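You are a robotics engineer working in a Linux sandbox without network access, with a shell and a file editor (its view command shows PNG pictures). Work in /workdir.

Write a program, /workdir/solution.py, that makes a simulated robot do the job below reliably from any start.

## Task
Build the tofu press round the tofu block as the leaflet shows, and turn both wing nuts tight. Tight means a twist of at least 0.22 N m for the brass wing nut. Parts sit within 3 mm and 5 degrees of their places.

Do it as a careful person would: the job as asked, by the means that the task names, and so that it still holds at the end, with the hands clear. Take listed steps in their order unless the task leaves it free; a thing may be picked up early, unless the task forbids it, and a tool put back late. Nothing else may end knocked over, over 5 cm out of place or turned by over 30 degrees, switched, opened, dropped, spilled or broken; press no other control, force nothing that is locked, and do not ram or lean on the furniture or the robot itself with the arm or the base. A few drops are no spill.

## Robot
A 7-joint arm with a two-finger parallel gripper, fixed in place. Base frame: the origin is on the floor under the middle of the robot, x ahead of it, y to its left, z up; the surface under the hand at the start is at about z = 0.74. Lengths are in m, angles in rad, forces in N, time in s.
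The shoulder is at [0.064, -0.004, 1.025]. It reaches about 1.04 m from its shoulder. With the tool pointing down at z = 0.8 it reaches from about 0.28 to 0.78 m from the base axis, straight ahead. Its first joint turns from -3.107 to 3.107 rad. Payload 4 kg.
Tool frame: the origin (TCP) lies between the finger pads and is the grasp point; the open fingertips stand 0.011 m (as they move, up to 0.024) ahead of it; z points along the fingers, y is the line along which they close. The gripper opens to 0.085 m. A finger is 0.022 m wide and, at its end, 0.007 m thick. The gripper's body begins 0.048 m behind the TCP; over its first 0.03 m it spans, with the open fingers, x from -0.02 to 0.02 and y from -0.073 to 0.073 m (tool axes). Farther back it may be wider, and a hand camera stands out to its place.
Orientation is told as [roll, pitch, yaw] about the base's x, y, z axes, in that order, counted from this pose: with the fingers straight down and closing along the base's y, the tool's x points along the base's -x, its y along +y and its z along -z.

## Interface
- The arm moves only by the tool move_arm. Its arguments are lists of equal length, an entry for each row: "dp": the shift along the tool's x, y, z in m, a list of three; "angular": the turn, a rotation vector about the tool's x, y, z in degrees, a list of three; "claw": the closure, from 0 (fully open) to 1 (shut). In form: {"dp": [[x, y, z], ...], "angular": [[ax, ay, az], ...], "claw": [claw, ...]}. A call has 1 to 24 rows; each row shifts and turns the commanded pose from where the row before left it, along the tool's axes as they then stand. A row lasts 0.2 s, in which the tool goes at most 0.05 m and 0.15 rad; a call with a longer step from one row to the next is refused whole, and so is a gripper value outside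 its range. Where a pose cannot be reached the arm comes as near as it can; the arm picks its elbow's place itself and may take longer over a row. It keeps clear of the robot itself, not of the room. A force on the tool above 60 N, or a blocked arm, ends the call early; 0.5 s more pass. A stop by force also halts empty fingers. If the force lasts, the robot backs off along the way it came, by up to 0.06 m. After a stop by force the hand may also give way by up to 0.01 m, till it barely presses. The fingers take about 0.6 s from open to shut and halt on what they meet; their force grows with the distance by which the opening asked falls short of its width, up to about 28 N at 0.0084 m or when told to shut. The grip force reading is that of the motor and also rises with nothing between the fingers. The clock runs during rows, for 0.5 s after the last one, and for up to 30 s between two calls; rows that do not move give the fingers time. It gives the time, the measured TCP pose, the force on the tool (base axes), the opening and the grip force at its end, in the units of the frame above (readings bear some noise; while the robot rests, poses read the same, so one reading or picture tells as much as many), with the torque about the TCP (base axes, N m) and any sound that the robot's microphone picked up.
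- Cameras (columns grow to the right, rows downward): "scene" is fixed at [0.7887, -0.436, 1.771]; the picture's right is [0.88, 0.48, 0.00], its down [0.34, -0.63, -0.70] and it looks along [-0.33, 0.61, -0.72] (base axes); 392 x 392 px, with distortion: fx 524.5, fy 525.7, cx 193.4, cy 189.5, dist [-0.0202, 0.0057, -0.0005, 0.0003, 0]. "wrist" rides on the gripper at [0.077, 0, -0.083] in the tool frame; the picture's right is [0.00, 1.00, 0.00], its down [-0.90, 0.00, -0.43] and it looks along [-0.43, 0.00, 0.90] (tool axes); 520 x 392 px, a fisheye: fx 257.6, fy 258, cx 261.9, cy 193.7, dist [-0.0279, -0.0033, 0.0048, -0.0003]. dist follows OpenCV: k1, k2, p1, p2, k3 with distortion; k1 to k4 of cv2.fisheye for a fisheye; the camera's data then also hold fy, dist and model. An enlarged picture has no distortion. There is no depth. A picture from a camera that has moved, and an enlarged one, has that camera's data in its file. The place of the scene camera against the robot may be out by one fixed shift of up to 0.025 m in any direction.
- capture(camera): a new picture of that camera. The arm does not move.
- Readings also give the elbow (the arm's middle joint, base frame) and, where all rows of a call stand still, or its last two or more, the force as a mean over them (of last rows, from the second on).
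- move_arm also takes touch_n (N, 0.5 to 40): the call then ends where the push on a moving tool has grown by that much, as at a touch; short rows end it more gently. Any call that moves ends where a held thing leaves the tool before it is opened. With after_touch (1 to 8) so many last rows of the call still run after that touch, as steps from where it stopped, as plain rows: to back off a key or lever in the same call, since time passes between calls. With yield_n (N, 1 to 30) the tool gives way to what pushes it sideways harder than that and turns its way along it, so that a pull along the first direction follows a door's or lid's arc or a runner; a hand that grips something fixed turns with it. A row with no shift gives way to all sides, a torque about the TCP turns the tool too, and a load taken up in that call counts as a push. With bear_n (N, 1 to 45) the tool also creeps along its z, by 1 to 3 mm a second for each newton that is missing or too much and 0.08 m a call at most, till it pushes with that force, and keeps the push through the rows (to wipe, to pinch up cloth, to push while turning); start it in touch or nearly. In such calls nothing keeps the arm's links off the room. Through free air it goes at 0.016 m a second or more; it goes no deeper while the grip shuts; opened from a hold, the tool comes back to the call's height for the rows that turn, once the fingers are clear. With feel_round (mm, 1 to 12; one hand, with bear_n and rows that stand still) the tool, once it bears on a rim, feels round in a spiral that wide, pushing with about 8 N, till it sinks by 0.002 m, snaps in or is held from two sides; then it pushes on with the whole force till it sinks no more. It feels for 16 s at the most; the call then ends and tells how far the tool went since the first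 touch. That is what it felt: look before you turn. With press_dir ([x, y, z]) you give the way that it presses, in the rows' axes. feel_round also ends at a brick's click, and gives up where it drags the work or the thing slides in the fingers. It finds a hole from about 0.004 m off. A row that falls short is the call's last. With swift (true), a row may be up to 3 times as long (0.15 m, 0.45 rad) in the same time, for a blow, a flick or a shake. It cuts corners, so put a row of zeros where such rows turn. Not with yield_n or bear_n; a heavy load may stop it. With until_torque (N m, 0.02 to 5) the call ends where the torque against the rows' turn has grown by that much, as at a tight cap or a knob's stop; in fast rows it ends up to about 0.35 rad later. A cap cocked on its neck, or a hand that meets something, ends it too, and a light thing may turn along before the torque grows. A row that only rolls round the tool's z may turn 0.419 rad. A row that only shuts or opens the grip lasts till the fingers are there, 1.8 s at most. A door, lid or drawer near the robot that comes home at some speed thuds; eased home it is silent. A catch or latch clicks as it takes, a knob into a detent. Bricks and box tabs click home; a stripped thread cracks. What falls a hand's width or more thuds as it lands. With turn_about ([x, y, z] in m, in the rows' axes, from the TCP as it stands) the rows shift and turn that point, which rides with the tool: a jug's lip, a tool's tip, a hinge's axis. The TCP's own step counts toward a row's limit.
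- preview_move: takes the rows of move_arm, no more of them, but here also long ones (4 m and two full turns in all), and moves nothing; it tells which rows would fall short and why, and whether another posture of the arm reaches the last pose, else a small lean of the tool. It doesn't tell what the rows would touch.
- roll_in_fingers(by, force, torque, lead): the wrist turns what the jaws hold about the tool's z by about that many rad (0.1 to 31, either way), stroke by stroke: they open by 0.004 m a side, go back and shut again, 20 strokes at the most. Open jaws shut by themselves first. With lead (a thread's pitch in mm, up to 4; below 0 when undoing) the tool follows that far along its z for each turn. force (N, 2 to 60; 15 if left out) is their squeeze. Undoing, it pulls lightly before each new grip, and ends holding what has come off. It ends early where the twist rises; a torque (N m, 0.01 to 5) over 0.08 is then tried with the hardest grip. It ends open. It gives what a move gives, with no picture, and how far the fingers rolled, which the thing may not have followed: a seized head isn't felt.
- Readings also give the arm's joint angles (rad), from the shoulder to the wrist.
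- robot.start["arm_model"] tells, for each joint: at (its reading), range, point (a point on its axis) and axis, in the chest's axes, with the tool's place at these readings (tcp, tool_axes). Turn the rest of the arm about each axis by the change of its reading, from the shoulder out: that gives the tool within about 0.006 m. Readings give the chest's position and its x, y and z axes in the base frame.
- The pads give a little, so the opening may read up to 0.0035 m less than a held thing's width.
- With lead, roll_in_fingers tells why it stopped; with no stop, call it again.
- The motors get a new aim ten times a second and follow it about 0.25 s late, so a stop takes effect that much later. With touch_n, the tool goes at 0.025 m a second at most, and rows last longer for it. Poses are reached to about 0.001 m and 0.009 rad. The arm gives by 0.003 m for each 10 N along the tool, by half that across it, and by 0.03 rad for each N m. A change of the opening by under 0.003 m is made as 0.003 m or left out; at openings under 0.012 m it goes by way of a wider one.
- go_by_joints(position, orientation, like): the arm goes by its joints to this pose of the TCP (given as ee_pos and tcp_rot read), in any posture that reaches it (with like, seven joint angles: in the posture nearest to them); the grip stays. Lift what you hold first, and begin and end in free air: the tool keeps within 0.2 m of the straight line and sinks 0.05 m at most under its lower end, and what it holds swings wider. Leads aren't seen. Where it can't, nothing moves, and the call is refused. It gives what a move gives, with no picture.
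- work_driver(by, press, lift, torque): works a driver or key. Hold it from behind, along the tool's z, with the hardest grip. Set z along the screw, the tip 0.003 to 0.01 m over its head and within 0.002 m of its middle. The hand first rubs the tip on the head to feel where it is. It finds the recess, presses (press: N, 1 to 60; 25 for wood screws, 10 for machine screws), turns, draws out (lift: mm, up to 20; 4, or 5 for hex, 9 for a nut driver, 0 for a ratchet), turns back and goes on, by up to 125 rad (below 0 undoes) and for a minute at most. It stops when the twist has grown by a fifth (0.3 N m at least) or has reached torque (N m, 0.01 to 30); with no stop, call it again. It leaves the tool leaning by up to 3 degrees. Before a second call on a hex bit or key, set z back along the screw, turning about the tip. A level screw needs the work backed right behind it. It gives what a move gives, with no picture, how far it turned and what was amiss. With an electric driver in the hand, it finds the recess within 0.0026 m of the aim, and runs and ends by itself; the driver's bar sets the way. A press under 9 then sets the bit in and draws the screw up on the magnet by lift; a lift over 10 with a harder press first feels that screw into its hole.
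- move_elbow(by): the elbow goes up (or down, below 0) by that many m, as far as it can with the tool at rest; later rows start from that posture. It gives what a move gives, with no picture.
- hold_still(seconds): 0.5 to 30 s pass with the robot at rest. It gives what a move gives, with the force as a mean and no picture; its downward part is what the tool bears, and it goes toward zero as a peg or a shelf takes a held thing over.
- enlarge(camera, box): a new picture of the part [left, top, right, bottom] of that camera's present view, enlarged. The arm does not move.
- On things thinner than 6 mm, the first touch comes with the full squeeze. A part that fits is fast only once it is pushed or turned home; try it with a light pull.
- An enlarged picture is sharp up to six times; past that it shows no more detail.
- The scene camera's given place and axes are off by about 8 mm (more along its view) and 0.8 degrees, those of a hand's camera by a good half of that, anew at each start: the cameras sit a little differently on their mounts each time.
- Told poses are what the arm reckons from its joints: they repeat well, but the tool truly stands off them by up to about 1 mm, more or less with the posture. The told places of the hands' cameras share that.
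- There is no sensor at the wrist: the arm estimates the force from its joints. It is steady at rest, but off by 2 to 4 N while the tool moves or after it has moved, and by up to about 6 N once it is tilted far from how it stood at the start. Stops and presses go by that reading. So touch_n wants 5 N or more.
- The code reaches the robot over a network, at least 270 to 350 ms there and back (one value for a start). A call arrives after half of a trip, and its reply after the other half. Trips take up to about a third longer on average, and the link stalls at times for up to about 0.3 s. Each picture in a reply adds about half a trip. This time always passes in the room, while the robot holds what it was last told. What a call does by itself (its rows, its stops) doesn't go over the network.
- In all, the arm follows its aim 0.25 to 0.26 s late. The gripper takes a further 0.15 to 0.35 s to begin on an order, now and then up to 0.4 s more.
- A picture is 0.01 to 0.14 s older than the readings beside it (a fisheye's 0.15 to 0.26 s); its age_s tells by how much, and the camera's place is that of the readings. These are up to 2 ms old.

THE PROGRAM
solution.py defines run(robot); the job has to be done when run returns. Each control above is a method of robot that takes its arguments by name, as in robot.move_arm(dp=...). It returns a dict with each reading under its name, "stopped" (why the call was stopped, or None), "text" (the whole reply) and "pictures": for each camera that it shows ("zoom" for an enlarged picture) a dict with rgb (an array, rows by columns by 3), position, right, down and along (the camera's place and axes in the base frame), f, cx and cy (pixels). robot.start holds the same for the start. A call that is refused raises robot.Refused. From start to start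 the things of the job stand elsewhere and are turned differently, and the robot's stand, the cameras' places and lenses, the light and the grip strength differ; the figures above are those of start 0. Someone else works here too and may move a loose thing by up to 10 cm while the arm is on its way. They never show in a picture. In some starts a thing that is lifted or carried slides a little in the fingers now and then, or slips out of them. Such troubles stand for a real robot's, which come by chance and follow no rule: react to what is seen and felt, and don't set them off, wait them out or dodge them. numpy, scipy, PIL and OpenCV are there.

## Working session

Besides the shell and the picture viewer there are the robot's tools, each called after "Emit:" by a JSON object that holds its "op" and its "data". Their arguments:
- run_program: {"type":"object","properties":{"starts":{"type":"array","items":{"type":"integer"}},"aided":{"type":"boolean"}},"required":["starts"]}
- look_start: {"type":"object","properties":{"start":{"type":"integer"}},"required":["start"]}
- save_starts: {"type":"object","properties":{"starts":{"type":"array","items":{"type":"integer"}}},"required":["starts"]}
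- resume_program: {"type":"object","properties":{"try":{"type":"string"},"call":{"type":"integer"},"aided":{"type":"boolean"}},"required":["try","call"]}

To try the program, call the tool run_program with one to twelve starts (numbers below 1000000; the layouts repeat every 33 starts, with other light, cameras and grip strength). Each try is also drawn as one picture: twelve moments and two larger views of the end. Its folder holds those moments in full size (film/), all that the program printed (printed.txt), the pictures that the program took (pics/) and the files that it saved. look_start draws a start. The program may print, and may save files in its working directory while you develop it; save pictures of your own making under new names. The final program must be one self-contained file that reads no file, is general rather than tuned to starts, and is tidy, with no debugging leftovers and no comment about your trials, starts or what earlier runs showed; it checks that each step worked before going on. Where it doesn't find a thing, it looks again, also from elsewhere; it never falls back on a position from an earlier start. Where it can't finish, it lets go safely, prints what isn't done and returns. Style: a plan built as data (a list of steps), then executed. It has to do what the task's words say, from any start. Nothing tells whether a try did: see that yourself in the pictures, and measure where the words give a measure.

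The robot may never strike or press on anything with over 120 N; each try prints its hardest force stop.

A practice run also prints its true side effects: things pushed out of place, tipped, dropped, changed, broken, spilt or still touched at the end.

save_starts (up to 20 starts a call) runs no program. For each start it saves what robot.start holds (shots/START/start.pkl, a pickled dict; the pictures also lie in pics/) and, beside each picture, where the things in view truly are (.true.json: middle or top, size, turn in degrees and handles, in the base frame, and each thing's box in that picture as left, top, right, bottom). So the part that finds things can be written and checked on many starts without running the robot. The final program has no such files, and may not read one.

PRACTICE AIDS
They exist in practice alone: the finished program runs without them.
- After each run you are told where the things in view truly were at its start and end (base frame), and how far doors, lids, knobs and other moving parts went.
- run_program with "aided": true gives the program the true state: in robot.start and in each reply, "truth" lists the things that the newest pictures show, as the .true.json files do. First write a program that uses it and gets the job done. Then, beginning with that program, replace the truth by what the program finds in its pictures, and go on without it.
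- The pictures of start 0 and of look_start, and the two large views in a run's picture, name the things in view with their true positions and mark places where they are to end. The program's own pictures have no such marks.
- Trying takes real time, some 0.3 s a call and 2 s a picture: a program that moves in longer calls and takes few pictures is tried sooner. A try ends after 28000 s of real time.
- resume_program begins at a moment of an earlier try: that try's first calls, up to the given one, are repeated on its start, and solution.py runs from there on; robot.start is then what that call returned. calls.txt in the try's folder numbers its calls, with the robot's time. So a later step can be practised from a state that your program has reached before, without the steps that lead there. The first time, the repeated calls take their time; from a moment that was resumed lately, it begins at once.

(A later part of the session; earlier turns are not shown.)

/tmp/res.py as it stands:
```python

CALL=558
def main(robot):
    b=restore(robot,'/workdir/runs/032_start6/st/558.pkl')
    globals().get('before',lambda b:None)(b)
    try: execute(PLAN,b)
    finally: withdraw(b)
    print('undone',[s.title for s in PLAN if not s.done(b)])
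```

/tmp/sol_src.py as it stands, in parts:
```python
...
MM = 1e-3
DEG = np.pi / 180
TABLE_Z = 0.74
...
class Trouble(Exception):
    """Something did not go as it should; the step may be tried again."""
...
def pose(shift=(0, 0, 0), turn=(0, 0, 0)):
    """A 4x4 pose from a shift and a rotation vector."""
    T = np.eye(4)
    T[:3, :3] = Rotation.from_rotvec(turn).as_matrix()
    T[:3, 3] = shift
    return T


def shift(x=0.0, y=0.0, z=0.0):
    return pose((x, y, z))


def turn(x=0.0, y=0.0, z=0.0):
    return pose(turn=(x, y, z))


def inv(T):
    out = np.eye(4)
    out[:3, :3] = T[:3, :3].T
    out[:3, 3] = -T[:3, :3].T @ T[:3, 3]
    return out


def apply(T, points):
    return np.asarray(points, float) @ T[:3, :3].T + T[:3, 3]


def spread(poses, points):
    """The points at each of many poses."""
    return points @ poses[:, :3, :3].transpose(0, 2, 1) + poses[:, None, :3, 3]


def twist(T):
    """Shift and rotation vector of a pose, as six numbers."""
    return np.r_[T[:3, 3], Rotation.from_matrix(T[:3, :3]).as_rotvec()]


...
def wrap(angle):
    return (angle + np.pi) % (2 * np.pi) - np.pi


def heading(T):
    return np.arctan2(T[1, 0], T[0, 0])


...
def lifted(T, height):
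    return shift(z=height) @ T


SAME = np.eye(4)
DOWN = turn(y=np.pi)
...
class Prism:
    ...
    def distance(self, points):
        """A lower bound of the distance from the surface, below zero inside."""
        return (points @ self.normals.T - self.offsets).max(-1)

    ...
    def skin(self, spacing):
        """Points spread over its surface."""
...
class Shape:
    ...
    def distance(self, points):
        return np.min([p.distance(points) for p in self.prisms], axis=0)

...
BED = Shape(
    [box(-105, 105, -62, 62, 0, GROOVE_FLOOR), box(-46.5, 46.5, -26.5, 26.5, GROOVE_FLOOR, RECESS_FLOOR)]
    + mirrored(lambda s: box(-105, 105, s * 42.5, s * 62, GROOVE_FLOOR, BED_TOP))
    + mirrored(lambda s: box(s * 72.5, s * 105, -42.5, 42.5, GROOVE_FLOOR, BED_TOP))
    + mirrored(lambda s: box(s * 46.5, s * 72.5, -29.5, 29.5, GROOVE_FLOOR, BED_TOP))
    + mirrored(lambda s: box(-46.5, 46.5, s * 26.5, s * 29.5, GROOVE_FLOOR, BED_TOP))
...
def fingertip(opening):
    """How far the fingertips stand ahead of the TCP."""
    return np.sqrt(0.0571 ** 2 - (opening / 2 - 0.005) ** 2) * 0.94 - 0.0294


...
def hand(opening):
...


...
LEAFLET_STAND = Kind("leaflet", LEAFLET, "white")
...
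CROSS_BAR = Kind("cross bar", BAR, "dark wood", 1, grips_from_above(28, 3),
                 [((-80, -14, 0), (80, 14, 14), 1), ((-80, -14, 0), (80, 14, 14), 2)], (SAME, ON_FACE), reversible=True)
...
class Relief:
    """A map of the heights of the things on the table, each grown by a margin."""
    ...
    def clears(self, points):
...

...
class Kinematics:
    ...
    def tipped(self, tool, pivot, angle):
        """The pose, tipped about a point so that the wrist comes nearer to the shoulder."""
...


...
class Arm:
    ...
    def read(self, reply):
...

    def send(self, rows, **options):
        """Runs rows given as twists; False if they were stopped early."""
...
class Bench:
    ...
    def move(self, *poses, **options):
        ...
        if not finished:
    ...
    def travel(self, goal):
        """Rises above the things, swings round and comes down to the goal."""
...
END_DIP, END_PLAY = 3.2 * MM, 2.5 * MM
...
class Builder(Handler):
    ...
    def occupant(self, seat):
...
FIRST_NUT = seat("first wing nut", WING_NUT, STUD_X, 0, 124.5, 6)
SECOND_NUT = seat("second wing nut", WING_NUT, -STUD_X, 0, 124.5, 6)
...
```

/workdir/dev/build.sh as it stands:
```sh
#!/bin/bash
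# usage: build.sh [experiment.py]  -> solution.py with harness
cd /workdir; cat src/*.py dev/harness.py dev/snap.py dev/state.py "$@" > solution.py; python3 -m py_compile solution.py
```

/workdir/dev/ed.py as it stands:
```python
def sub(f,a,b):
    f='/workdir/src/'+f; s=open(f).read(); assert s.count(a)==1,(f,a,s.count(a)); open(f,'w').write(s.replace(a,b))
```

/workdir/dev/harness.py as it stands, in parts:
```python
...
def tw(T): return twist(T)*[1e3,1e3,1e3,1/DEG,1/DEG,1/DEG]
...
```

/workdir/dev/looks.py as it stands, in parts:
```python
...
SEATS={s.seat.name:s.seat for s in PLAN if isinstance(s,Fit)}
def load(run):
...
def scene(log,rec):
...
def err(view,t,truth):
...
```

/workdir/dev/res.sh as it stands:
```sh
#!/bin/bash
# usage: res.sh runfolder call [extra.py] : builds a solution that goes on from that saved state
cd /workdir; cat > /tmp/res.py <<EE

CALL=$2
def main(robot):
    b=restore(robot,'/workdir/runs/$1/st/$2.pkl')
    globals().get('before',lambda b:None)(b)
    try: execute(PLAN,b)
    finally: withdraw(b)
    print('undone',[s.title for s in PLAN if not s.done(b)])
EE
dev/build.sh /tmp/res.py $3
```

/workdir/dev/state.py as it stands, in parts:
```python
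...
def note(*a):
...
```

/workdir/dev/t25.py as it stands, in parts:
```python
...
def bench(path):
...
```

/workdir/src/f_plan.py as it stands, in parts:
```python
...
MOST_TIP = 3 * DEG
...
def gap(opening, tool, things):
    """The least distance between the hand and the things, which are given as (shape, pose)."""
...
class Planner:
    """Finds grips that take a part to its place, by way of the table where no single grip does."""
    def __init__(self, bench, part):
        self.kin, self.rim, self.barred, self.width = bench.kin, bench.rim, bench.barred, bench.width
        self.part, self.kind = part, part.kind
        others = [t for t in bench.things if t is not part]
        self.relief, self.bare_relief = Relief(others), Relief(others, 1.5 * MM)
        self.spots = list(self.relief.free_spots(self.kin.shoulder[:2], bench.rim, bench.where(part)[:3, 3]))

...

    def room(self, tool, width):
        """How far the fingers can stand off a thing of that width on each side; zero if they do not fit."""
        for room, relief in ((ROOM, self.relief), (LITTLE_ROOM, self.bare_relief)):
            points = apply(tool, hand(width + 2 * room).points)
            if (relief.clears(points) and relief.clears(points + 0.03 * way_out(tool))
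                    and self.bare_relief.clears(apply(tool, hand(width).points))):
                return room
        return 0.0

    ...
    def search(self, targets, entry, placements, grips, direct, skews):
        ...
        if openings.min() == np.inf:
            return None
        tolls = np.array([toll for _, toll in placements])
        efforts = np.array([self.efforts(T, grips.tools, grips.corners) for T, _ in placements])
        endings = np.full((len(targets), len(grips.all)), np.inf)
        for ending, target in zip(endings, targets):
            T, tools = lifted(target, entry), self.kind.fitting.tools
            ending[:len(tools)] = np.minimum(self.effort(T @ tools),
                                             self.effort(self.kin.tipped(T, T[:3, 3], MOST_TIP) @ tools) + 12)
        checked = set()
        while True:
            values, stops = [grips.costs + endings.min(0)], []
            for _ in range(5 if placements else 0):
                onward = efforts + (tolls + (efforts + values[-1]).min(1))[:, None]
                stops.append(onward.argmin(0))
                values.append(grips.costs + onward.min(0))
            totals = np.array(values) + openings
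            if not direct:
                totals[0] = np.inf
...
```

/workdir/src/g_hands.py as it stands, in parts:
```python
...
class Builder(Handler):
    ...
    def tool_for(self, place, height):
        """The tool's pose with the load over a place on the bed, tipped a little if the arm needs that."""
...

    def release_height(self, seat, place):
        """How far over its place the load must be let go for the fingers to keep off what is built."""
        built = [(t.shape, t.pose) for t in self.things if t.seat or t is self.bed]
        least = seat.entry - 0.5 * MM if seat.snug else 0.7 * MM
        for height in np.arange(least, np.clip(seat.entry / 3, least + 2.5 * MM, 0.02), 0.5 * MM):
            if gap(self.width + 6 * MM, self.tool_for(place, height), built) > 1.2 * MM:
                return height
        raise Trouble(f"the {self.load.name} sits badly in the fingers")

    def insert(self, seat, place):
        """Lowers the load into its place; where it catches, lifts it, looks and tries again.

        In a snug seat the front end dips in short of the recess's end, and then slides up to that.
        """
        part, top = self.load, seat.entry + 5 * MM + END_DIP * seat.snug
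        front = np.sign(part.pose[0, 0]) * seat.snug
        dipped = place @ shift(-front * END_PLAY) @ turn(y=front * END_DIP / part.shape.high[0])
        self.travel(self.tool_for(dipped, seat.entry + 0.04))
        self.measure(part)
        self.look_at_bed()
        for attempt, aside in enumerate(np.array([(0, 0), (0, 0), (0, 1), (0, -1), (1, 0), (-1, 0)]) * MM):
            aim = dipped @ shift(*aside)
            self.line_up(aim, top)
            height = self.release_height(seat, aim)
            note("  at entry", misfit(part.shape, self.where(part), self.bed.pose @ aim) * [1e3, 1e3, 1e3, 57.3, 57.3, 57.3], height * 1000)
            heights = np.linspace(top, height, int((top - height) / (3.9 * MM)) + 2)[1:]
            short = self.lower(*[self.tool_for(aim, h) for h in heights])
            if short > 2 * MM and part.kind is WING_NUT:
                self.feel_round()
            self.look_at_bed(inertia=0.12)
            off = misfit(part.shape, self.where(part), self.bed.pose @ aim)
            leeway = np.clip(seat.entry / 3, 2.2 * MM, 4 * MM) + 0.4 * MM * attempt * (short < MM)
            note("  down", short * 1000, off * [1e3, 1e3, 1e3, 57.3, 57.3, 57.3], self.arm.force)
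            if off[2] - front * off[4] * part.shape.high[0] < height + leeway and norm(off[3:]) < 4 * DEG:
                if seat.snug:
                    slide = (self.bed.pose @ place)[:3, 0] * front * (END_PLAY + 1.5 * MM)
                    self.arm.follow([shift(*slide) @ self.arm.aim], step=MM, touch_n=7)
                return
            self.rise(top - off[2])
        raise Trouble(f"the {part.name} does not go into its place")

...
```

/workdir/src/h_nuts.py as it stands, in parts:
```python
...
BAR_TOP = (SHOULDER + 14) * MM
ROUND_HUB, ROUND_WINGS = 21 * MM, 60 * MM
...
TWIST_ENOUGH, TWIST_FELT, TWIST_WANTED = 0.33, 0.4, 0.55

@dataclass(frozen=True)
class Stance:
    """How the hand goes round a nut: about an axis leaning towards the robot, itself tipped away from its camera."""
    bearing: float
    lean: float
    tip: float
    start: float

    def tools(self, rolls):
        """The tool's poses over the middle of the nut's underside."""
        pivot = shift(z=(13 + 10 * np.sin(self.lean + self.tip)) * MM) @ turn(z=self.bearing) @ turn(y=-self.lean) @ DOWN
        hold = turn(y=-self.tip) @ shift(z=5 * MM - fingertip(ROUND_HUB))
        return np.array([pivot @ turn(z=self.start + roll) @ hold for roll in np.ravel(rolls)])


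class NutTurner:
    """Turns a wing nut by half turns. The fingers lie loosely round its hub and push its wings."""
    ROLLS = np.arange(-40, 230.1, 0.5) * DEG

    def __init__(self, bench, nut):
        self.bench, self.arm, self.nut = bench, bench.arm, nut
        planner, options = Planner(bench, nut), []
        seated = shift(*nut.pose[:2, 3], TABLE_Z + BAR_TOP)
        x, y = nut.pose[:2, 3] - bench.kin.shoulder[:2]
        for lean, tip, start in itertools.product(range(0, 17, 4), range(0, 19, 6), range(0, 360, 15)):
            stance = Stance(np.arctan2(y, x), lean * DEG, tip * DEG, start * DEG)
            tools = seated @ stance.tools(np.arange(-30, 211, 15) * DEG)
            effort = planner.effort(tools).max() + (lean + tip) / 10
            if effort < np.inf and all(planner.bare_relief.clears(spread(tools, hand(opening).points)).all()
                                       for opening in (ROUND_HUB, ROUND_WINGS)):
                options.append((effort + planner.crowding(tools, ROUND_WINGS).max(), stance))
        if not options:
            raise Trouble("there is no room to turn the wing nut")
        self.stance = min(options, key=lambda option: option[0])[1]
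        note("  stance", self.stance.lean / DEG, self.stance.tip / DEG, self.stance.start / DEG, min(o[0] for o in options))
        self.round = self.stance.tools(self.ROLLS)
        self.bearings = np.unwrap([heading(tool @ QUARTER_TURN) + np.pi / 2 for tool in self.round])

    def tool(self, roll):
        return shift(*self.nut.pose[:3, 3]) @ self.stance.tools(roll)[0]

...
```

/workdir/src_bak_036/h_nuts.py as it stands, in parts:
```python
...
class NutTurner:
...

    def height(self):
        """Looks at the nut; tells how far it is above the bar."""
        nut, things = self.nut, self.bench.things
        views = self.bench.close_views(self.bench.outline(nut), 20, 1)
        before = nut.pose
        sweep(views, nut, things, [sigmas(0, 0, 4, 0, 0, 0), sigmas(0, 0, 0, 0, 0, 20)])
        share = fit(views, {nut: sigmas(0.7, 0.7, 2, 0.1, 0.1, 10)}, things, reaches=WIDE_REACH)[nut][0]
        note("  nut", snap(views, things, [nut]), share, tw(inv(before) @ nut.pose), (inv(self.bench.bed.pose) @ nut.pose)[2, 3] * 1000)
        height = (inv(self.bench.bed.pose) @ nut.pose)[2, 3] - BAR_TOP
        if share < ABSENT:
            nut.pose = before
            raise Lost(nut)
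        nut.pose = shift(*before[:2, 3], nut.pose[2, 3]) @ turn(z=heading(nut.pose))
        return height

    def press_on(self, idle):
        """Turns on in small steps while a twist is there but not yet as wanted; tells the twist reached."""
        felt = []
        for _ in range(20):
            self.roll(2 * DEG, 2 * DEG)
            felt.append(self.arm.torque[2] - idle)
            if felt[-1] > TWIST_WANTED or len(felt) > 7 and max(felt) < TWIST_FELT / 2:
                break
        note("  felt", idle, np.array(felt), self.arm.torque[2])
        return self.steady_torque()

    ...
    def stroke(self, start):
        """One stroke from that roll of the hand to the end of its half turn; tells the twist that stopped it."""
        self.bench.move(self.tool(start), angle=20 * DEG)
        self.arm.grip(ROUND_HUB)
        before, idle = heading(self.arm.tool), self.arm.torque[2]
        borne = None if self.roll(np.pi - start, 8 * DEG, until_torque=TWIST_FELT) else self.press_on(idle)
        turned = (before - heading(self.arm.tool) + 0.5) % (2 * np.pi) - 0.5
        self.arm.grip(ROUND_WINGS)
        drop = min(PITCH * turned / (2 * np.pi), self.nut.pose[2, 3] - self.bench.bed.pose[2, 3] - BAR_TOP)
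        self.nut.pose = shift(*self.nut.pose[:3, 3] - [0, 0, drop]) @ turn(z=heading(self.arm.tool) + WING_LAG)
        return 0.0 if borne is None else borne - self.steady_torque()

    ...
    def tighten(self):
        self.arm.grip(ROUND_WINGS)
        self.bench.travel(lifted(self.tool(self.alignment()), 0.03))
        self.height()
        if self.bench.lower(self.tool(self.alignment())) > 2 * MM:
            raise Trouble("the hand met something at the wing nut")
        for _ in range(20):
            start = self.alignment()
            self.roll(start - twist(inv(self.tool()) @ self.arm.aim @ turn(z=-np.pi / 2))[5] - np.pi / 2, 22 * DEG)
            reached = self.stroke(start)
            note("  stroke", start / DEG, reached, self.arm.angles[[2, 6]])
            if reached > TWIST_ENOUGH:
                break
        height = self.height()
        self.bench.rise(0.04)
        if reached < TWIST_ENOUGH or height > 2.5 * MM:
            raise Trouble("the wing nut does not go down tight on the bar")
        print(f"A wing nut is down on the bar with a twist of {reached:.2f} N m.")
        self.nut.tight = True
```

```bash
cd /workdir && cp src_bak_036/h_nuts.py src/h_nuts.py && cd dev && python3 - <<'E'
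from ed import sub
s=open('/workdir/src/h_nuts.py').read()
a=s.index('class NutTurner:'); b=s.index('    def height(self):')
s=s[:a]+'''@dataclass(frozen=True)
class Stance:
    """How the hand goes round a nut: about an axis leant towards the robot, and tipped away from its camera."""
    bearing: float
    lean: float
    tip: float
    start: float

    def tool(self, roll):
        """The tool's pose over the middle of the nut's underside."""
        return (shift(z=(13 + 10 * np.sin(self.lean + self.tip)) * MM) @ turn(z=self.bearing) @ turn(y=-self.lean)
                @ DOWN @ turn(z=self.start + roll) @ turn(y=self.tip) @ shift(z=5 * MM - fingertip(ROUND_HUB)))


class NutTurner:
    """Turns a wing nut by half turns. The fingers lie loosely round its hub and push its wings."""

    def __init__(self, bench, nut):
        self.bench, self.arm, self.nut = bench, bench.arm, nut
        planner, options = Planner(bench, nut), []
        x, y = nut.pose[:2, 3] - bench.kin.shoulder[:2]
        for lean, tip, start in itertools.product(range(0, 17, 4), range(0, 19, 6), range(0, 360, 15)):
            stance = Stance(np.arctan2(y, x), lean * DEG, tip * DEG, start * DEG)
            tools = shift(*nut.pose[:2, 3], TABLE_Z + BAR_TOP) @ [stance.tool(roll * DEG) for roll in range(-30, 200, 15)]
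            effort = planner.effort(tools).max() + (lean + tip) / 10
            if effort < np.inf and all(planner.bare_relief.clears(spread(tools, hand(opening).points)).all()
                                       for opening in (ROUND_HUB, ROUND_WINGS)):
                options.append((effort + planner.crowding(tools, ROUND_WINGS).max(), stance))
        if not options:
            raise Trouble("there is no room to turn the wing nut")
        self.stance = min(options, key=lambda option: option[0])[1]
        note("  stance", np.array([self.stance.lean, self.stance.tip, self.stance.start]) / DEG, min(o[0] for o in options))

    def tool(self, roll=0.0):
        return shift(*self.nut.pose[:3, 3]) @ self.stance.tool(roll)

    def roll(self, angle, **options):
        count = int(abs(angle) / (8 * DEG)) + 1
        return self.arm.send([twist(inv(self.tool()) @ self.tool(angle / count))] * count, **options)

'''+s[b:]
open('/workdir/src/h_nuts.py','w').write(s)
sub('h_nuts.py','self.roll(2 * DEG, 2 * DEG)','self.roll(2 * DEG)')
sub('h_nuts.py','self.roll(np.pi - start, 8 * DEG, until_torque=TWIST_FELT)','self.roll(np.pi - start, until_torque=TWIST_FELT)')
sub('h_nuts.py','''            self.roll(start - twist(inv(self.tool()) @ self.arm.aim @ turn(z=-np.pi / 2))[5] - np.pi / 2, 22 * DEG)
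''','''            self.roll(start - np.pi / 2 - wrap(heading(self.tool(np.pi / 2)) - heading(self.arm.aim)))
''')
sub('h_nuts.py','self.bench.move(self.tool(start), angle=20 * DEG)','self.bench.move(self.tool(start))')
sub('f_plan.py','''        self.spots = list(''','''        self.surroundings = [Relief([t for t in others if not t.seat and t is not bench.bed], margin)
                             for margin in (3 * MM, 7 * MM, 12 * MM)]
        self.spots = list(''')
sub('f_plan.py','''    def room(self, tool, width):''','''    def crowding(self, tools, opening):
        """A toll on poses at the press that bring the hand near the things round about it."""
        points = spread(tools, hand(opening).points)
        return sum(toll * ~relief.clears(points) for relief, toll in zip(self.surroundings, (30, 6, 2)))

    def room(self, tool, width):''')
sub('f_plan.py','''                                             self.effort(self.kin.tipped(T, T[:3, 3], MOST_TIP) @ tools) + 12)
''','''                                             self.effort(self.kin.tipped(T, T[:3, 3], MOST_TIP) @ tools) + 12)
            ending[:len(tools)] += self.crowding(target @ tools, self.kind.grips[0].width + 6 * MM)
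''')
E
cat > t34.py <<'E'
from t25 import *
import data
for run in ['036_start5','036_start11','036_start14','035_start8']:
    f=sorted(glob.glob(f'/workdir/runs/{run}/st/*.pkl'),key=lambda f:int(f.split('/')[-1][:-4]))[-1]
    b=bench(f)
    for s in (FIRST_NUT,SECOND_NUT):
        t0=time.time(); n=NutTurner(b,b.occupant(s)); st=n.stance
        tools=[shift(*n.nut.pose[:2,3],TABLE_Z+BAR_TOP)@st.tool(r*DEG) for r in range(-30,200,15)]
        print(run,np.round([st.lean/DEG,st.tip/DEG,st.start/DEG]),round(time.time()-t0,1),[(t.name,round(1e3*min(gap(o,T,[(t.shape,t.pose)]) for T in tools for o in (ROUND_HUB,ROUND_WINGS)),1)) for t in b.things if t.kind in (LEAFLET_STAND,CROSS_BAR)])
E
cat data.py | head -20; python3 t34.py
```

```text
import sys,pickle,glob,json,numpy as np,cv2,types,os
def loadall():
    m=types.ModuleType('sol'); sys.modules['sol']=m
    src=''.join(open(f).read() for f in sorted(glob.glob('/workdir/src/*.py')))
    open('/tmp/sol_src.py','w').write(src)
    m.note=lambda *a:None; m.snap=lambda *a:''
    exec(compile(src,'/tmp/sol_src.py','exec'),m.__dict__)
    m.tw=lambda T: m.twist(T)*[1e3,1e3,1e3,57.3,57.3,57.3]
    return m
S=loadall(); globals().update({k:v for k,v in S.__dict__.items() if not k.startswith('__')})
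np.set_printoptions(precision=2,suppress=True,linewidth=200)
from dbg import sheet
def tool_of(r): return pose(r["ee_pos"], Rotation.from_euler("xyz", r["tcp_rot"]).as_rotvec()) @ DOWN
_K={'steel press bed':PRESS_BED,'slatted drain board':DRAIN_BOARD,'firm tofu block':TOFU_BLOCK,'long side board':LONG_BOARD,'short end board':SHORT_BOARD,'press lid':PRESS_LID,'dark cross bar':CROSS_BAR,'brass wing nut':WING_NUT,'board rack':BOARD_RACK,'blue tofu dish':TOFU_DISH,'leaflet':LEAFLET_STAND}
def truths(ts):
    out=[]
    for t in ts:
        if t['name'] in _K:
            k=_K[t['name']]; sh=k.shape; R=turn(z=t['yaw']*DEG)@turn(x=t.get('tilt',0)*DEG)
            T=shift(*t['centre'])@R@shift(*-sh.middle)
036_start5 [ 0.  0. 90.] 1.4 [('leaflet', np.float64(94.2)), ('cross bar', np.float64(7.7))]
036_start5 [16. 12. 90.] 0.7 [('leaflet', np.float64(11.9)), ('cross bar', np.float64(3.8))]
036_start11 [ 0.  0. 90.] 1.3 [('leaflet', np.float64(208.9)), ('cross bar', np.float64(8.0))]
036_start11 [ 0.  0. 90.] 1.2 [('leaflet', np.float64(125.7)), ('cross bar', np.float64(7.9))]
036_start14 [ 0.  0. 90.] 1.2 [('leaflet', np.float64(150.9)), ('cross bar', np.float64(7.6))]
036_start14 [ 0.  0. 90.] 0.9 [('leaflet', np.float64(223.3)), ('cross bar', np.float64(7.6))]
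035_start8 [ 0.  0. 90.] 1.2 [('leaflet', np.float64(125.6)), ('cross bar', np.float64(7.7))]
035_start8 [  0.   0. 105.] 1.4 [('leaflet', np.float64(196.8)), ('cross bar', np.float64(7.9))]
```

```bash
cd /workdir && for r in 035_start8 035_start9 035_start10 036_start11 036_start12 036_start13 036_start14 036_start15; do echo == $r; grep -E "felt|steady" runs/$r/note.txt | cut -c1-170; grep twist runs/$r/printed.txt; done
```

```text
== 035_start8
  felt -0.16 [0.31, 0.72] 0.56
  steady [0.44, 0.35, 0.3, 0.29, 0.28]
  steady [0.07, 0.07, 0.07, 0.08, 0.07]
  felt 0.02 [0.36, -0.03, 0.0, 0.33, 0.98] 1.0
  steady [0.68, 0.58, 0.51, 0.47, 0.45]
  steady [-0.11, -0.11, -0.11, -0.12, -0.11]
  felt -0.13 [0.08, 0.05, 0.66] 0.53
  steady [-0.11, -0.11, -0.1, -0.11, -0.11]
  steady [-0.11, -0.11, -0.12, -0.11, -0.11]
  felt -0.19 [0.44, 0.19, 0.85] 0.66
  steady [0.12, 1.05, 0.58, 0.46, 0.05]
  steady [-0.18, -0.18, -0.18, -0.18, -0.17]
A wing nut is down on the bar with a twist of 0.65 N m.
A wing nut is down on the bar with a twist of 0.63 N m.
== 035_start9
  felt 0.07 [0.5, 0.71] 0.78
  steady [0.62, 0.56, 0.54, 0.52, 0.51]
  steady [-0.02, -0.02, -0.02, -0.02, -0.02]
  felt 0.0 [0.65] 0.65
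  steady [0.59, 0.58, 0.04, 0.04, 0.04]
  steady [0.0, -0.01, 0.0, 0.0, 0.0]
  felt -0.14 [0.33, 0.67] 0.53
  steady [0.5, 0.48, 0.46, 0.43, 0.42]
  steady [-0.07, -0.07, -0.07, -0.07, -0.07]
A wing nut is down on the bar with a twist of 0.57 N m.
A wing nut is down on the bar with a twist of 0.53 N m.
== 035_start10
  felt -0.03 [0.1, 0.5, 0.63] 0.6
  steady [0.39, 0.33, 0.3, 0.32, 0.32]
  steady [-0.23, -0.23, -0.24, -0.24, -0.23]
  felt -0.05 [0.73] 0.68
  steady [0.1, 0.11, 0.1, 0.1, 0.1]
  steady [0.05, 0.06, 0.05, 0.05, 0.06]
  felt 0.12 [0.08, 0.73] 0.85
  steady [0.6, 0.45, 0.44, 0.42, 0.4]
  steady [0.04, 0.02, 0.03, 0.03, 0.03]
A wing nut is down on the bar with a twist of 0.57 N m.
A wing nut is down on the bar with a twist of 0.43 N m.
== 036_start11
  felt 0.17 [0.32, 0.49, 0.65] 0.82
  steady [0.56, 0.45, 0.4, 0.38, 0.37]
  steady [0.01, 0.01, 0.01, 0.01, 0.01]
  felt 0.04 [0.09, 0.18, 0.46, 0.15, 0.07, 0.21, 0.85] 0.89
  steady [0.52, 0.51, 0.84, 0.83, 0.13]
  steady [0.12, 0.12, 0.11, 0.12, 0.12]
A wing nut is down on the bar with a twist of 0.42 N m.
A wing nut is down on the bar with a twist of 0.45 N m.
== 036_start12
  felt -0.17 [0.12, 0.14, 0.61] 0.44
  steady [0.01, 0.0, 0.01, 0.0, 0.0]
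  steady [-0.01, 0.0, -0.01, 0.0, 0.01]
  felt -0.13 [-0.06, 0.58] 0.45
  steady [0.31, 0.74, 0.61, 0.73, -0.01]
  steady [-0.13, -0.12, -0.13, -0.13, -0.13]
  felt -0.15 [0.05, 0.57] 0.42
  steady [-0.19, -0.18, -0.18, -0.18, -0.18]
  steady [-0.17, -0.18, -0.18, -0.17, -0.18]
  felt -0.13 [0.0, 0.9] 0.77
  steady [0.49, 0.4, 0.37, 0.35, 0.39]
  steady [-0.19, -0.18, -0.18, -0.18, -0.18]
A wing nut is down on the bar with a twist of 0.60 N m.
A wing nut is down on the bar with a twist of 0.58 N m.
== 036_start13
  felt -0.19 [0.04, 0.0, 0.08, 0.09, -0.03, -0.07, -0.02, 0.02] -0.17
  steady [-0.18, -0.18, -0.16, -0.16, -0.17]
  steady [-0.16, -0.16, -0.16, -0.15, -0.15]
  felt 0.11 [-0.15, -0.09, 0.06, 0.41, 0.68] 0.79
  steady [0.55, 0.47, 0.41, 0.45, 0.46]
  steady [-0.03, -0.02, -0.01, -0.02, -0.03]
  felt -0.15 [0.16, 0.1, 0.12, 0.13, 0.13, 0.1, 0.13, 0.11] -0.04
  steady [-0.05, -0.05, -0.04, -0.03, -0.04]
  steady [-0.08, -0.07, -0.07, -0.07, -0.06]
  felt 0.03 [0.16, -0.18, 0.27, -0.04, 0.23, 0.57] 0.6
  steady [0.64, 1.09, 1.01, 0.91, 0.14]
  steady [0.07, 0.06, 0.09, 0.07, 0.07]
A wing nut is down on the bar with a twist of 0.49 N m.
A wing nut is down on the bar with a twist of 0.69 N m.
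== 036_start14
  felt 0.17 [0.13, -0.04, 0.52, -0.02, 0.13, 0.61] 0.78
  steady [0.09, 0.08, 0.09, 0.07, 0.09]
  steady [-0.05, -0.05, -0.04, -0.04, -0.04]
  felt 0.06 [0.02, 0.07, 1.07] 1.13
  steady [1.0, 0.6, 0.08, 1.0, 0.98]
  steady [0.07, 0.06, 0.08, 0.07, 0.06]
  felt -0.14 [0.23, 0.21, 0.21, 0.31, 0.18, 0.32, 0.25, 0.34, 0.24, 0.29, 0.27, 0.15, 0.1, 0.34, 0.28, 0.24, 0.25, 0.28, 0.27, 0.24] 0.1
  steady [0.12, 0.12, 0.13, 0.12, 0.14]
  steady [0.21, 0.23, 0.21, 0.21, 0.2]
  felt 0.19 [-0.05, 0.38, -0.16, 0.06, 0.42, 0.82] 1.01
  steady [0.65, 0.59, 0.55, 0.6, 0.06]
  steady [0.08, 0.06, 0.08, 0.07, 0.09]
A wing nut is down on the bar with a twist of 0.66 N m.
A wing nut is down on the bar with a twist of 0.41 N m.
== 036_start15
  felt -0.41 [0.14, 0.05, 0.41, 0.17, 0.24, 0.22, 0.28, 0.43, 0.16, 0.17, 0.09, 0.27, 0.17, 0.34, 0.35, 0.25, 0.51, 0.28, 0.33, 0.18] -0.23
  steady [-0.21, -0.2, -0.2, -0.23, -0.23]
  steady [-0.24, -0.24, -0.24, -0.26, -0.25]
  felt -0.31 [0.16, 0.01, 0.27, 0.2, 0.74] 0.43
  steady [0.47, -0.21, -0.24, -0.22, -0.21]
  steady [-0.23, -0.24, -0.22, -0.24, -0.22]
  felt 0.0 [0.83] 0.83
  steady [0.54, 0.39, 0.38, 0.35, 0.75]
  steady [-0.1, -0.07, -0.07, -0.08, -0.07]
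  felt -0.37 [0.16, 0.22, 0.28, 0.2, 0.27, 0.31, 0.17, 0.34, 0.4, 0.29, 0.3, 0.24, 0.25, 0.15, 0.16, 0.17, 0.23, 0.28, 0.13, 0.24] -0.13
  steady [-0.15, -0.16, -0.13, -0.1, -0.14]
  steady [-0.23, -0.24, -0.22, -0.24, -0.22]
  felt -0.39 [0.38, 0.37, 0.12, 0.24, 0.24, 0.03, 0.36, 0.1, 0.15, 0.41, 0.29, 0.39, 0.33, 0.27, 0.32, 0.34, 0.22, 0.22, 0.08, 0.21] -0.18
  steady [-0.05, -0.06, -0.04, -0.06, -0.04]
  steady [-0.21, -0.22, -0.19, -0.19, -0.19]
  felt -0.41 [0.45, 0.27, 0.23, 0.12, 0.15, 0.23, 0.35, 0.36, 0.17, 0.33, 0.17, 0.16, 0.06, 0.17, 0.2, 0.14, 0.23, 0.28, 0.08, 0.23] -0.18
  steady [-0.21, -0.21, -0.19, -0.2, -0.21]
  steady [-0.2, -0.21, -0.23, -0.2, -0.22]
  felt -0.13 [-0.11, 0.04, 0.45, 0.74] 0.61
  steady [0.44, 0.35, 0.34, 0.3, 0.22]
  steady [-0.01, 0.01, -0.02, -0.01, -0.01]
A wing nut is down on the bar with a twist of 0.56 N m.
A wing nut is down on the bar with a twist of 0.34 N m.
```

```bash
cd /workdir && ls runs/036_start5/st | sort -n | tr '\n' ' '; grep -n "STEP" runs/036_start5/note.txt | tail -22 | head -8
```

```text
56.pkl 102.pkl 141.pkl 194.pkl 231.pkl 269.pkl 320.pkl 368.pkl 414.pkl 459.pkl 509.pkl 585.pkl 652.pkl 735.pkl 803.pkl 829.pkl 856.pkl 883.pkl 912.pkl 939.pkl 967.pkl 998.pkl 88:STEP fitting the drain board 57
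107:STEP fitting the tofu 103
128:STEP fitting the tofu 142
149:STEP fitting the first long board 195
174:STEP fitting the first long board 232
199:STEP fitting the first long board 270
220:STEP fitting the second long board 321
241:STEP fitting the first short board 369
```

```bash
cd /workdir && grep -n "STEP" runs/036_start5/note.txt | sed -n 12,17p; dev/res.sh 036_start5 803 && echo ok
```

```text
302:STEP fitting the cross bar 510
328:STEP fitting the first wing nut 586
356:STEP tightening the first wing nut 653
375:STEP fitting the second wing nut 736
403:STEP tightening the second wing nut 804
412:STEP tightening the second wing nut 830
ok
```

Emit:
{"op": "resume_program", "data": {"try": "036_start5", "call": 803, "aided": true}}

```text
start 5: the program ran to its end; ended at 2007 s after 111 calls; force stops 0; side effects: none; picture: runs/037_start5/film.png
truly, at the start (base frame, m): steel press bed middle [0.434, 0.546, 0.805], turned 58.0 degrees; slatted drain board middle [0.523, 0.339, 0.747], turned -114.0 degrees; firm tofu block middle [0.477, 0.199, 0.765], turned -41.0 degrees; long side board middle [0.153, 0.576, 0.78], turned -37.0 degrees; long side board middle [0.183, 0.616, 0.78], turned -37.0 degrees; short end board middle [0.093, 0.496, 0.776], turned -37.0 degrees; short end board middle [0.123, 0.536, 0.776], turned -37.0 degrees; press lid middle [0.7, 0.155, 0.755], turned 35.0 degrees; dark cross bar middle [0.694, 0.438, 0.747], turned -32.0 degrees; brass wing nut middle [0.253, 0.448, 0.749], turned 138.0 degrees; brass wing nut middle [0.307, 0.613, 0.749], turned -13.0 degrees; blue tofu dish middle [0.477, 0.199, 0.745], turned -38.0 degrees
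truly, at the end (base frame, m): steel press bed middle [0.434, 0.546, 0.805], turned 58.0 degrees; firm tofu block middle [0.435, 0.547, 0.792], turned 58.0 degrees; long side board middle [0.465, 0.527, 0.788], turned -122.0 degrees; long side board middle [0.404, 0.565, 0.788], turned -122.0 degrees; short end board middle [0.406, 0.5, 0.792], turned -32.0 degrees; short end board middle [0.464, 0.592, 0.792], turned -32.0 degrees; press lid middle [0.435, 0.547, 0.828], turned 58.0 degrees; dark cross bar middle [0.435, 0.547, 0.851], turned 58.0 degrees; brass wing nut middle [0.387, 0.471, 0.87], turned 129.0 degrees; brass wing nut middle [0.481, 0.62, 0.87], turned 129.0 degrees; board rack middle [0.138, 0.556, 0.749], turned -37.0 degrees; leaflet middle [0.543, 0.786, 0.873], turned -47.0 degrees
A wing nut is down on the bar with a twist of 0.36 N m.
undone []
```

```bash
cd /workdir && cut -c1-190 runs/037_start5/note.txt | head -50; grep -B14 -A2 "sits badly" runs/036_start11/note.txt | cut -c1-200
```

```text
STEP tightening the second wing nut 2
  stance [16.0, 12.0, 105.0] 4.48
  nut #1 0.87 [-0.19, -0.19, 0.05, -0.01, -0.0, -0.72] 125.32
  stroke 3.19 0.0 [0.9, -1.71]
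  stroke -8.66 0.0 [0.92, -1.71]
  stroke -8.55 0.0 [0.9, -1.72]
  stroke -8.66 0.0 [0.9, -1.71]
  stroke -8.61 0.0 [0.91, -1.71]
  stroke -8.49 0.0 [0.94, -1.71]
  stroke -8.38 0.0 [0.94, -1.71]
  stroke -8.38 0.0 [0.92, -1.71]
  stroke -8.26 0.0 [0.97, -1.7]
  stroke -8.26 0.0 [0.94, -1.7]
  stroke -8.72 0.0 [0.96, -1.69]
  stroke -8.78 0.0 [0.96, -1.7]
  felt 0.07 [0.37, 0.7] 0.77
  steady [0.83, 0.66, 0.57, 0.14, 0.14]
  steady [0.1, 0.11, 0.11, 0.11, 0.11]
  stroke -8.66 0.36 [0.1, 1.06]
  nut #2 0.97 [-0.29, -0.06, 0.12, 0.0, 0.0, -2.15] 118.0
STEP checking the finished press 86
  posture [1.56, 0.65, 0.96, 1.51, -0.63, 0.95, -1.54] [0.99, 0.52, 0.0, 1.48, 0.1, 0.84, -2.09]
  posture [0.55, 0.76, -0.39, 1.09, -0.0, 1.14, -0.8] [0.73, 0.73, 0.0, 1.1, -0.3, 1.18, -0.62]
  posture [0.8, 0.55, -0.47, 1.4, 0.43, 0.97, 1.23] [1.09, 0.5, 0.0, 1.42, 0.1, 0.91, 1.47]
  confirm press bed 0.83 [0.08, -0.25, 0.32, -0.1, 0.03, 0.01]
  seated wing nut 0.07 [0.77, 0.79, 0.77, 0.78] [-87.73, -0.09, 117.33, 1.33, -0.59, -107.98]
  seated wing nut 0.06 [0.9, 0.89, 0.9, 0.9] [87.68, -0.2, 118.09, 0.39, -0.11, -108.54]
  review #3
    cand drain board True 2.12 0.85 [614.09, 125.41, 740.78, -0.23, 0.5, -137.35]
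  found drain board 2.17 [614.13, 125.36, 740.67, -0.06, 0.04, -137.35]
  confirm drain board 0.84 [0.02, -0.01, 0.04, -0.01, -0.0, -0.0]
  review #4
STEP fitting the drain board 96
 move drain board True 0.13 9.0 [614.11, 125.35, 740.71, -0.06, 0.05, -137.35] [326.66, 451.15, 758.34, -0.23, -0.16, -134.86] [-12.69, 0.0, 24.81, -0.0, -165.0, -0.0]
  posture [0.35, 0.61, 0.31, 1.5, -0.44, 0.88, 0.89] [0.16, 0.61, 0.0, 1.49, -0.2, 0.83, 0.7]
  measure #5 drain board 0.84 [-0.17, 0.5, -0.21, -0.02, 0.26, 0.05]
  grip drain board 51.6 None [1.68, -1.77, 1.24]
  measure #6 drain board 0.95 [0.19, 0.56, -2.15, 0.02, -0.23, -0.16]
  measure #7 drain board 0.76 [-3.75, -0.31, 2.09, 0.03, 7.08, 0.07]
  bed #8 [-0.38, 0.55, -0.3, -0.05, 0.2, -0.0] 0.92 [-0.17, -0.3, 0.03, 0.08, -0.05, 0.24] 0.83
  bed #9 [-0.26, -0.03, -0.34, 0.0, 0.01, 0.01] 0.84 [1.16, 0.2, -2.41, -0.05, -1.82, -0.08] 0.8
  bed #10 [0.49, -0.19, -0.06, 0.0, -0.0, -0.02] 0.8 [-0.03, 0.12, -0.01, -0.02, -0.15, -0.07] 0.76
TROUBLE the drain board sits badly in the fingers 122
  posture [0.64, 0.87, 0.79, 0.79, -0.38, 1.78, -2.17] [0.37, 0.81, 0.0, 0.77, 0.15, 1.75, -2.45]
  posture [-0.28, 0.84, -0.62, 0.92, 0.13, 1.5, -0.17] [-0.04, 0.76, -0.0, 0.94, -0.31, 1.53, 0.08]
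```

```bash
cd /workdir && for r in 036_start13 036_start15; do echo == $r; grep -B11 -A1 "sits badly" runs/$r/note.txt | cut -c1-200; done; cat dev/t30.py; cat dev/looks.py
```

```text
== 036_start13
  survey #1 [3.12, -3.98, -6.55, -0.16, 0.16, -0.12]
STEP fitting the drain board 53
 move drain board True 1.73 9.0 [340.45, 78.63, 740.31, 0.03, -0.2, 49.1] [595.76, 102.4, 757.36, 0.26, -0.05, 129.12] [-12.69, 0.0, 24.81, -0.0, -165.0, -0.0]
  posture [1.33, 0.61, 1.41, 2.07, -0.43, 1.16, -1.98] [0.38, 0.29, 0.0, 2.04, 0.14, 1.05, -2.75]
  measure #2 drain board 1.0 [0.09, 0.28, 0.01, -0.01, -0.02, 0.06]
  grip drain board 51.7 None [-2.79, 2.47, 1.06]
  measure #3 drain board 0.89 [0.18, 0.57, -0.79, 0.16, 0.04, -0.1]
  measure #4 drain board 0.89 [-0.8, 0.18, -1.81, 0.01, 4.36, 0.16]
  bed #5 [-0.06, 0.52, -0.05, -0.05, 0.2, -0.05] 0.97 [0.02, -0.06, 0.03, 0.01, 0.0, 0.01] 0.93
  bed #6 [-0.08, -0.02, -0.14, -0.0, 0.0, 0.06] 0.94 [-0.72, 0.11, 1.05, -0.05, 0.67, -0.1] 0.91
  bed #7 [0.09, 0.02, 0.1, 0.0, -0.0, -0.01] 0.96 [-0.03, 0.04, -0.04, -0.01, -0.01, -0.03] 0.9
TROUBLE the drain board sits badly in the fingers 81
  posture [-0.21, 0.26, -0.5, 2.05, 0.19, 0.76, -0.25] [0.21, 0.22, 0.0, 2.07, 0.01, 0.75, -0.06]
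== 036_start15
  found dish 1.61 [500.75, 146.39, 738.78, 0.01, -0.84, -38.75]
  survey #1 [1.54, 1.38, 0.41, 0.17, 0.05, -0.38]
STEP fitting the drain board 59
 move drain board True 0.44 9.0 [520.83, 446.99, 740.42, 0.05, -0.07, 14.53] [336.74, 304.47, 758.25, -0.02, 0.11, -8.51] [12.69, -0.0, 24.81, 178.46, -0.0, 23.49]
  posture [1.17, 0.84, 0.73, 1.2, -0.48, 1.03, -0.24] [0.83, 0.77, 0.0, 1.18, 0.17, 0.98, -0.65]
  measure #2 drain board 0.98 [1.02, 0.17, -0.07, 0.01, -0.07, 0.01]
  grip drain board 51.5 None [-0.39, 2.34, 0.42]
  measure #3 drain board 0.97 [-0.23, 0.05, -1.42, 0.1, 0.19, 0.1]
  measure #4 drain board 0.94 [2.69, 0.05, -2.38, -0.02, -7.03, 0.01]
  bed #5 [0.51, -0.1, 0.02, 0.03, -0.08, -0.04] 0.98 [0.03, 0.03, -0.01, -0.01, 0.01, -0.02] 0.92
  bed #6 [0.22, -0.02, -0.11, -0.01, -0.02, 0.07] 0.92 [0.51, -0.11, 0.78, 0.08, -0.61, -0.2] 0.92
TROUBLE the drain board sits badly in the fingers 82
  posture [0.92, 0.58, -0.4, 1.42, 0.56, 1.05, 0.6] [1.16, 0.54, 0.0, 1.43, 0.29, 0.97, 0.79]
from looks import *
for run in sys.argv[1:]:
    log,looks=load(run); chain=None; print(run)
    for rec in looks:
        if rec['name']=='review' or not any(b[1] for b in rec['before']): continue
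        things,views,truth=scene(log,rec); k=[t.held for t in things].index(True); t=things[k]
        if rec['name']=='look_at_bed': things[0].pose=rec['after'][0]
        if chain is None or chain[0]!=k or not np.allclose(chain[2],t.pose): prior=t.pose; new='*'
        else: prior=chain[1]; new=' '
        t.pose=prior; e0=err(views[0],t,truth)
        s1=fit(views,{t:in_plane(t.pose[1,:3],.12,.12,.12,.12)},things)[t][0]; T1=t.pose; e1=err(views[0],t,truth)
        t.pose=prior; s2=track(views,t,things,rec['otherwise']); T2=t.pose; e2=err(views[0],t,truth)
        t.pose=rec['after'][k]; e3=err(views[0],t,truth)
        chain=(k,T1 if s1>s2-.1 else T2,rec['after'][k])
        f=lambda e:' '.join('%4.1f'%x for x in e)
        print(new,rec['first'],t.name[:5],rec['name'][0],'prior',f(e0),'| tight %.2f'%s1,f(e1),'| free %.2f'%s2,f(e2),'| was',f(e3),'' if s1>s2-.1 else 'FREE')
import sys; sys.path.insert(0,'/workdir/dev')
from data import *
NAME={v:k for k,v in S_K.items()} if 0 else None
import data
NAME={v:k for k,v in data._K.items()}
SEATS={s.seat.name:s.seat for s in PLAN if isinstance(s,Fit)}
def load(run):
    log=pickle.load(open(f'/workdir/runs/{run}/log.pkl','rb')); return log,pickle.load(open(f'/workdir/runs/{run}/looks.pkl','rb'))
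def scene(log,rec):
    st=log[0][2]; cam=Camera(st['pictures']['wrist'],tool_of(st)); cam.error=rec['error']
    things=[Thing(k) for k in SCENE for _ in range(k.count)]
    for t,(T,h,s,w) in zip(things,rec['before']):
        t.pose,t.held,t.seat=T,h,SEATS.get(s)
        if t.kind is TOFU_BLOCK and abs(w-.052)>1e-4: t.shape=tofu_block(w/MM)
    views=[];op=rec['opening'];truth=None
    for n,k,r in log[rec['first']:rec['last']]:
        if isinstance(r,str): continue
        op=r.get('opening',op); p=r.get('pictures') or {}
        if n in('enlarge','capture'): views.append(View(p.get('zoom') or p['wrist'],cam,op)); truth=r.get('truth')
    return things,views,truth
def err(view,t,truth):
    T=view.world(t); c=apply(T,t.shape.middle)
    o=min([x for x in truth if x['name']==NAME[t.kind]],key=lambda x:norm(x['centre']-c),default=None)
    if o is None: return np.full(4,np.nan)
    return np.r_[view.tool[:3,:3].T@(c-o['centre'])*1e3, np.degrees(np.arccos(np.clip(T[2,2],-1,1)))-o['tilt']]
```

```bash
cd /workdir/dev && cat > t35.py <<'E'
from looks import *
seat=SEATS['drain board']
for run in ['036_start11','036_start13','036_start15']:
    log,looks=load(run)
    rec=[r for r in looks if r['name']=='look_at_bed'][1]
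    things,views,truth=scene(log,rec); k=[t.held for t in things].index(True); part=things[k]; part.pose=rec['after'][k]
    print(run,'tool on part',tw(inv(part.pose)),'err',err(views[0],part,truth),[ (t['tilt']) for t in truth if 'drain' in t['name']])
    front=np.sign(part.pose[0,0]); place=seat.place
    dipped = place @ shift(-front * END_PLAY) @ turn(y=front * END_DIP / part.shape.high[0])
    for h in (3.5,4.5,5.5,6.5,8,10):
        T=lifted(dipped,h*MM)@inv(part.pose); H=hand(.058)
        d=[[min(p.distance(apply(T,q.skin(.003))).min(), q.distance(apply(inv(T),p.skin(.003))).min()) for p in BED.prisms] for q in H.prisms]
        d=np.array(d); i,j=np.unravel_index(d.argmin(),d.shape)
        print('  h',h,'gap %.1f'%(d.min()*1e3),'hand prism',i,'bed prism',j, (d.min(1)*1e3).round(1), 'lean',np.degrees(np.arctan2(T[2,0],-T[2,2])).round(1))
E
python3 t35.py
```

```text
036_start11 tool on part [ -11.8    -0.11   25.98   -0.14 -169.98    0.13] err [-1.12 -0.53 -0.5  -0.22] [6]
  h 3.5 gap -1.2 hand prism 5 bed prism 12 [ 4.   3.9 36.8 36.8 50.6 -1.2 45.5 17.7 36.2] lean 6.0
  h 4.5 gap -0.2 hand prism 5 bed prism 12 [ 5.   4.9 37.7 37.7 50.5 -0.2 46.2 18.  36.2] lean 6.0
  h 5.5 gap 0.8 hand prism 5 bed prism 12 [ 5.7  5.7 38.4 38.4 50.4  0.8 47.2 18.  36.1] lean 6.0
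  h 6.5 gap 1.7 hand prism 5 bed prism 12 [ 6.7  6.6 39.4 39.4 50.6  1.7 48.2 18.  36.3] lean 6.0
  h 8 gap 3.0 hand prism 5 bed prism 12 [ 8.2  8.1 40.6 40.5 50.5  3.  49.4 18.3 36.1] lean 6.0
  h 10 gap 5.0 hand prism 5 bed prism 12 [ 9.9  9.8 42.1 42.2 50.6  5.  51.3 18.3 36.2] lean 6.0
036_start13 tool on part [ -14.21   -0.74   25.64    0.   -169.82    0.19] err [-0.95  1.56 -0.22 -0.97] [4]
  h 3.5 gap -1.8 hand prism 5 bed prism 12 [ 3.6  3.4 36.1 36.3 48.3 -1.8 44.8 19.5 34.2] lean 6.2
  h 4.5 gap -0.8 hand prism 5 bed prism 12 [ 4.6  4.4 37.1 37.2 48.3 -0.8 45.8 19.8 34.1] lean 6.2
  h 5.5 gap 0.2 hand prism 5 bed prism 12 [ 5.2  5.2 37.8 37.9 48.4  0.2 46.5 19.8 34.3] lean 6.2
  h 6.5 gap 1.2 hand prism 5 bed prism 12 [ 6.2  6.1 38.7 38.9 48.3  1.2 47.5 19.8 34.2] lean 6.2
  h 8 gap 2.7 hand prism 5 bed prism 12 [ 7.6  7.6 40.2 40.  48.5  2.7 48.9 20.1 34.3] lean 6.2
  h 10 gap 4.4 hand prism 5 bed prism 12 [ 9.4  9.3 41.6 41.7 48.3  4.4 50.6 20.1 34.1] lean 6.2
036_start15 tool on part [ 13.64   0.07  26.26 179.45   0.21  12.1 ] err [ 0.73  0.91 -0.56 -0.72] [4]
  h 3.5 gap -4.4 hand prism 5 bed prism 13 [ 4.5  4.6 38.8 38.9 48.3 -4.4 44.  22.6 31.7] lean 3.7
  h 4.5 gap -3.4 hand prism 5 bed prism 13 [ 5.5  5.6 39.6 39.7 48.4 -3.4 44.8 22.6 31.6] lean 3.7
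  h 5.5 gap -2.4 hand prism 5 bed prism 13 [ 6.5  6.6 40.2 40.4 48.3 -2.4 45.8 22.6 31.7] lean 3.7
  h 6.5 gap -1.4 hand prism 5 bed prism 13 [ 7.3  7.4 41.2 41.2 48.3 -1.4 46.8 22.7 31.7] lean 3.7
  h 8 gap 0.1 hand prism 5 bed prism 13 [ 8.8  8.9 42.6 42.6 48.4  0.1 48.1 22.7 31.8] lean 3.7
  h 10 gap 2.0 hand prism 5 bed prism 13 [10.6 10.7 44.3 44.4 48.4  2.  50.1 22.9 31.6] lean 3.7
```

```bash
cd /workdir/dev && python3 - <<'E'
from ed import sub
sub('g_hands.py','''    def release_height(self, seat, place):
        """How far over its place the load must be let go for the fingers to keep off what is built."""
        built = [(t.shape, t.pose) for t in self.things if t.seat or t is self.bed]
        least = seat.entry - 0.5 * MM if seat.snug else 0.7 * MM
        for height in np.arange(least, np.clip(seat.entry / 3, least + 2.5 * MM, 0.02), 0.5 * MM):
            if gap(self.width + 6 * MM, self.tool_for(place, height), built) > 1.2 * MM:
                return height
        raise Trouble(f"the {self.load.name} sits badly in the fingers")
''','''    def clearance(self, place, height):
        """How far the opened hand keeps off what is built, with the load that high over a place."""
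        built = [(t.shape, t.pose) for t in self.things if t.seat or t is self.bed]
        return gap(self.width + 6 * MM, self.tool_for(place, height), built)

    def release_height(self, seat, place):
        """How far over its place the load must be let go for the hand to keep off what is built."""
        least = seat.entry - 0.5 * MM if seat.snug else 0.7 * MM
        for height in np.arange(least, np.clip(seat.entry / 3, least + 2.5 * MM, 0.02), 0.5 * MM):
            if self.clearance(place, height) > 1.2 * MM:
                return height
        raise Trouble(f"the {self.load.name} sits badly in the fingers")

    def dipped(self, place, end):
        """A place, with that end of the load dipped and drawn back from the end of the recess."""
        return place @ shift(-end * END_PLAY) @ turn(y=end * END_DIP / self.load.shape.high[0])

    def leading_end(self, seat, place):
        """The end that goes first into a snug seat: the one under the camera, if the hand has room for that."""
        front = np.sign(self.load.pose[0, 0]) * seat.snug
        rooms = [min(self.clearance(self.dipped(place, end), seat.entry), 3 * MM) for end in (front, -front)]
        return -front if rooms[1] > rooms[0] + 1.2 * MM else front
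''')
sub('g_hands.py','''In a snug seat the front end dips in''','''In a snug seat one end dips in''')
sub('g_hands.py','''        front = np.sign(part.pose[0, 0]) * seat.snug
        dipped = place @ shift(-front * END_PLAY) @ turn(y=front * END_DIP / part.shape.high[0])
        self.travel(self.tool_for(dipped, seat.entry + 0.04))
''','''        self.travel(self.tool_for(self.dipped(place, self.leading_end(seat, place)), seat.entry + 0.04))
''')
sub('g_hands.py','''            aim = dipped @ shift(*aside)
''','''            end = self.leading_end(seat, place)
            aim = self.dipped(place, end) @ shift(*aside)
''')
sub('g_hands.py','off[2] - front * off[4]','off[2] - end * off[4]')
sub('g_hands.py','[:3, 0] * front * (END_PLAY','[:3, 0] * end * (END_PLAY')
sub('g_hands.py','''57.3, 57.3, 57.3], height * 1000)''','''57.3, 57.3, 57.3], height * 1000, "end", end * np.sign(part.pose[0, 0]))''')
E
cat > t36.py <<'E'
from looks import *
seat=SEATS['drain board']
for run in ['036_start11','036_start13','036_start15','036_start12']:
    log,looks=load(run)
    rec=[r for r in looks if r['name']=='look_at_bed'][1]
    things,views,truth=scene(log,rec); k=[t.held for t in things].index(True); part=things[k]; part.pose=rec['after'][k]
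    front=np.sign(part.pose[0,0]); place=seat.place
    for e in (front,-front):
        dipped = place @ shift(-e * END_PLAY) @ turn(y=e * END_DIP / part.shape.high[0])
        print(run,e*front,[round(1e3*gap(.058,lifted(dipped,h*MM)@inv(part.pose),[(BED,SAME)]),1) for h in (3.5,4.5,5.5)])
E
python3 t36.py; cd ..; dev/build.sh
```

```text
036_start11 1.0 [np.float64(-1.2), np.float64(-0.2), np.float64(0.8)]
036_start11 -1.0 [np.float64(4.5), np.float64(4.8), np.float64(5.8)]
036_start13 1.0 [np.float64(-1.8), np.float64(-0.8), np.float64(0.2)]
036_start13 -1.0 [np.float64(4.0), np.float64(4.7), np.float64(5.7)]
036_start15 1.0 [np.float64(-4.4), np.float64(-3.4), np.float64(-2.4)]
036_start15 -1.0 [np.float64(5.0), np.float64(5.6), np.float64(6.4)]
036_start12 1.0 [np.float64(0.5), np.float64(1.5), np.float64(2.5)]
036_start12 -1.0 [np.float64(-2.8), np.float64(-2.5), np.float64(-2.2)]
```

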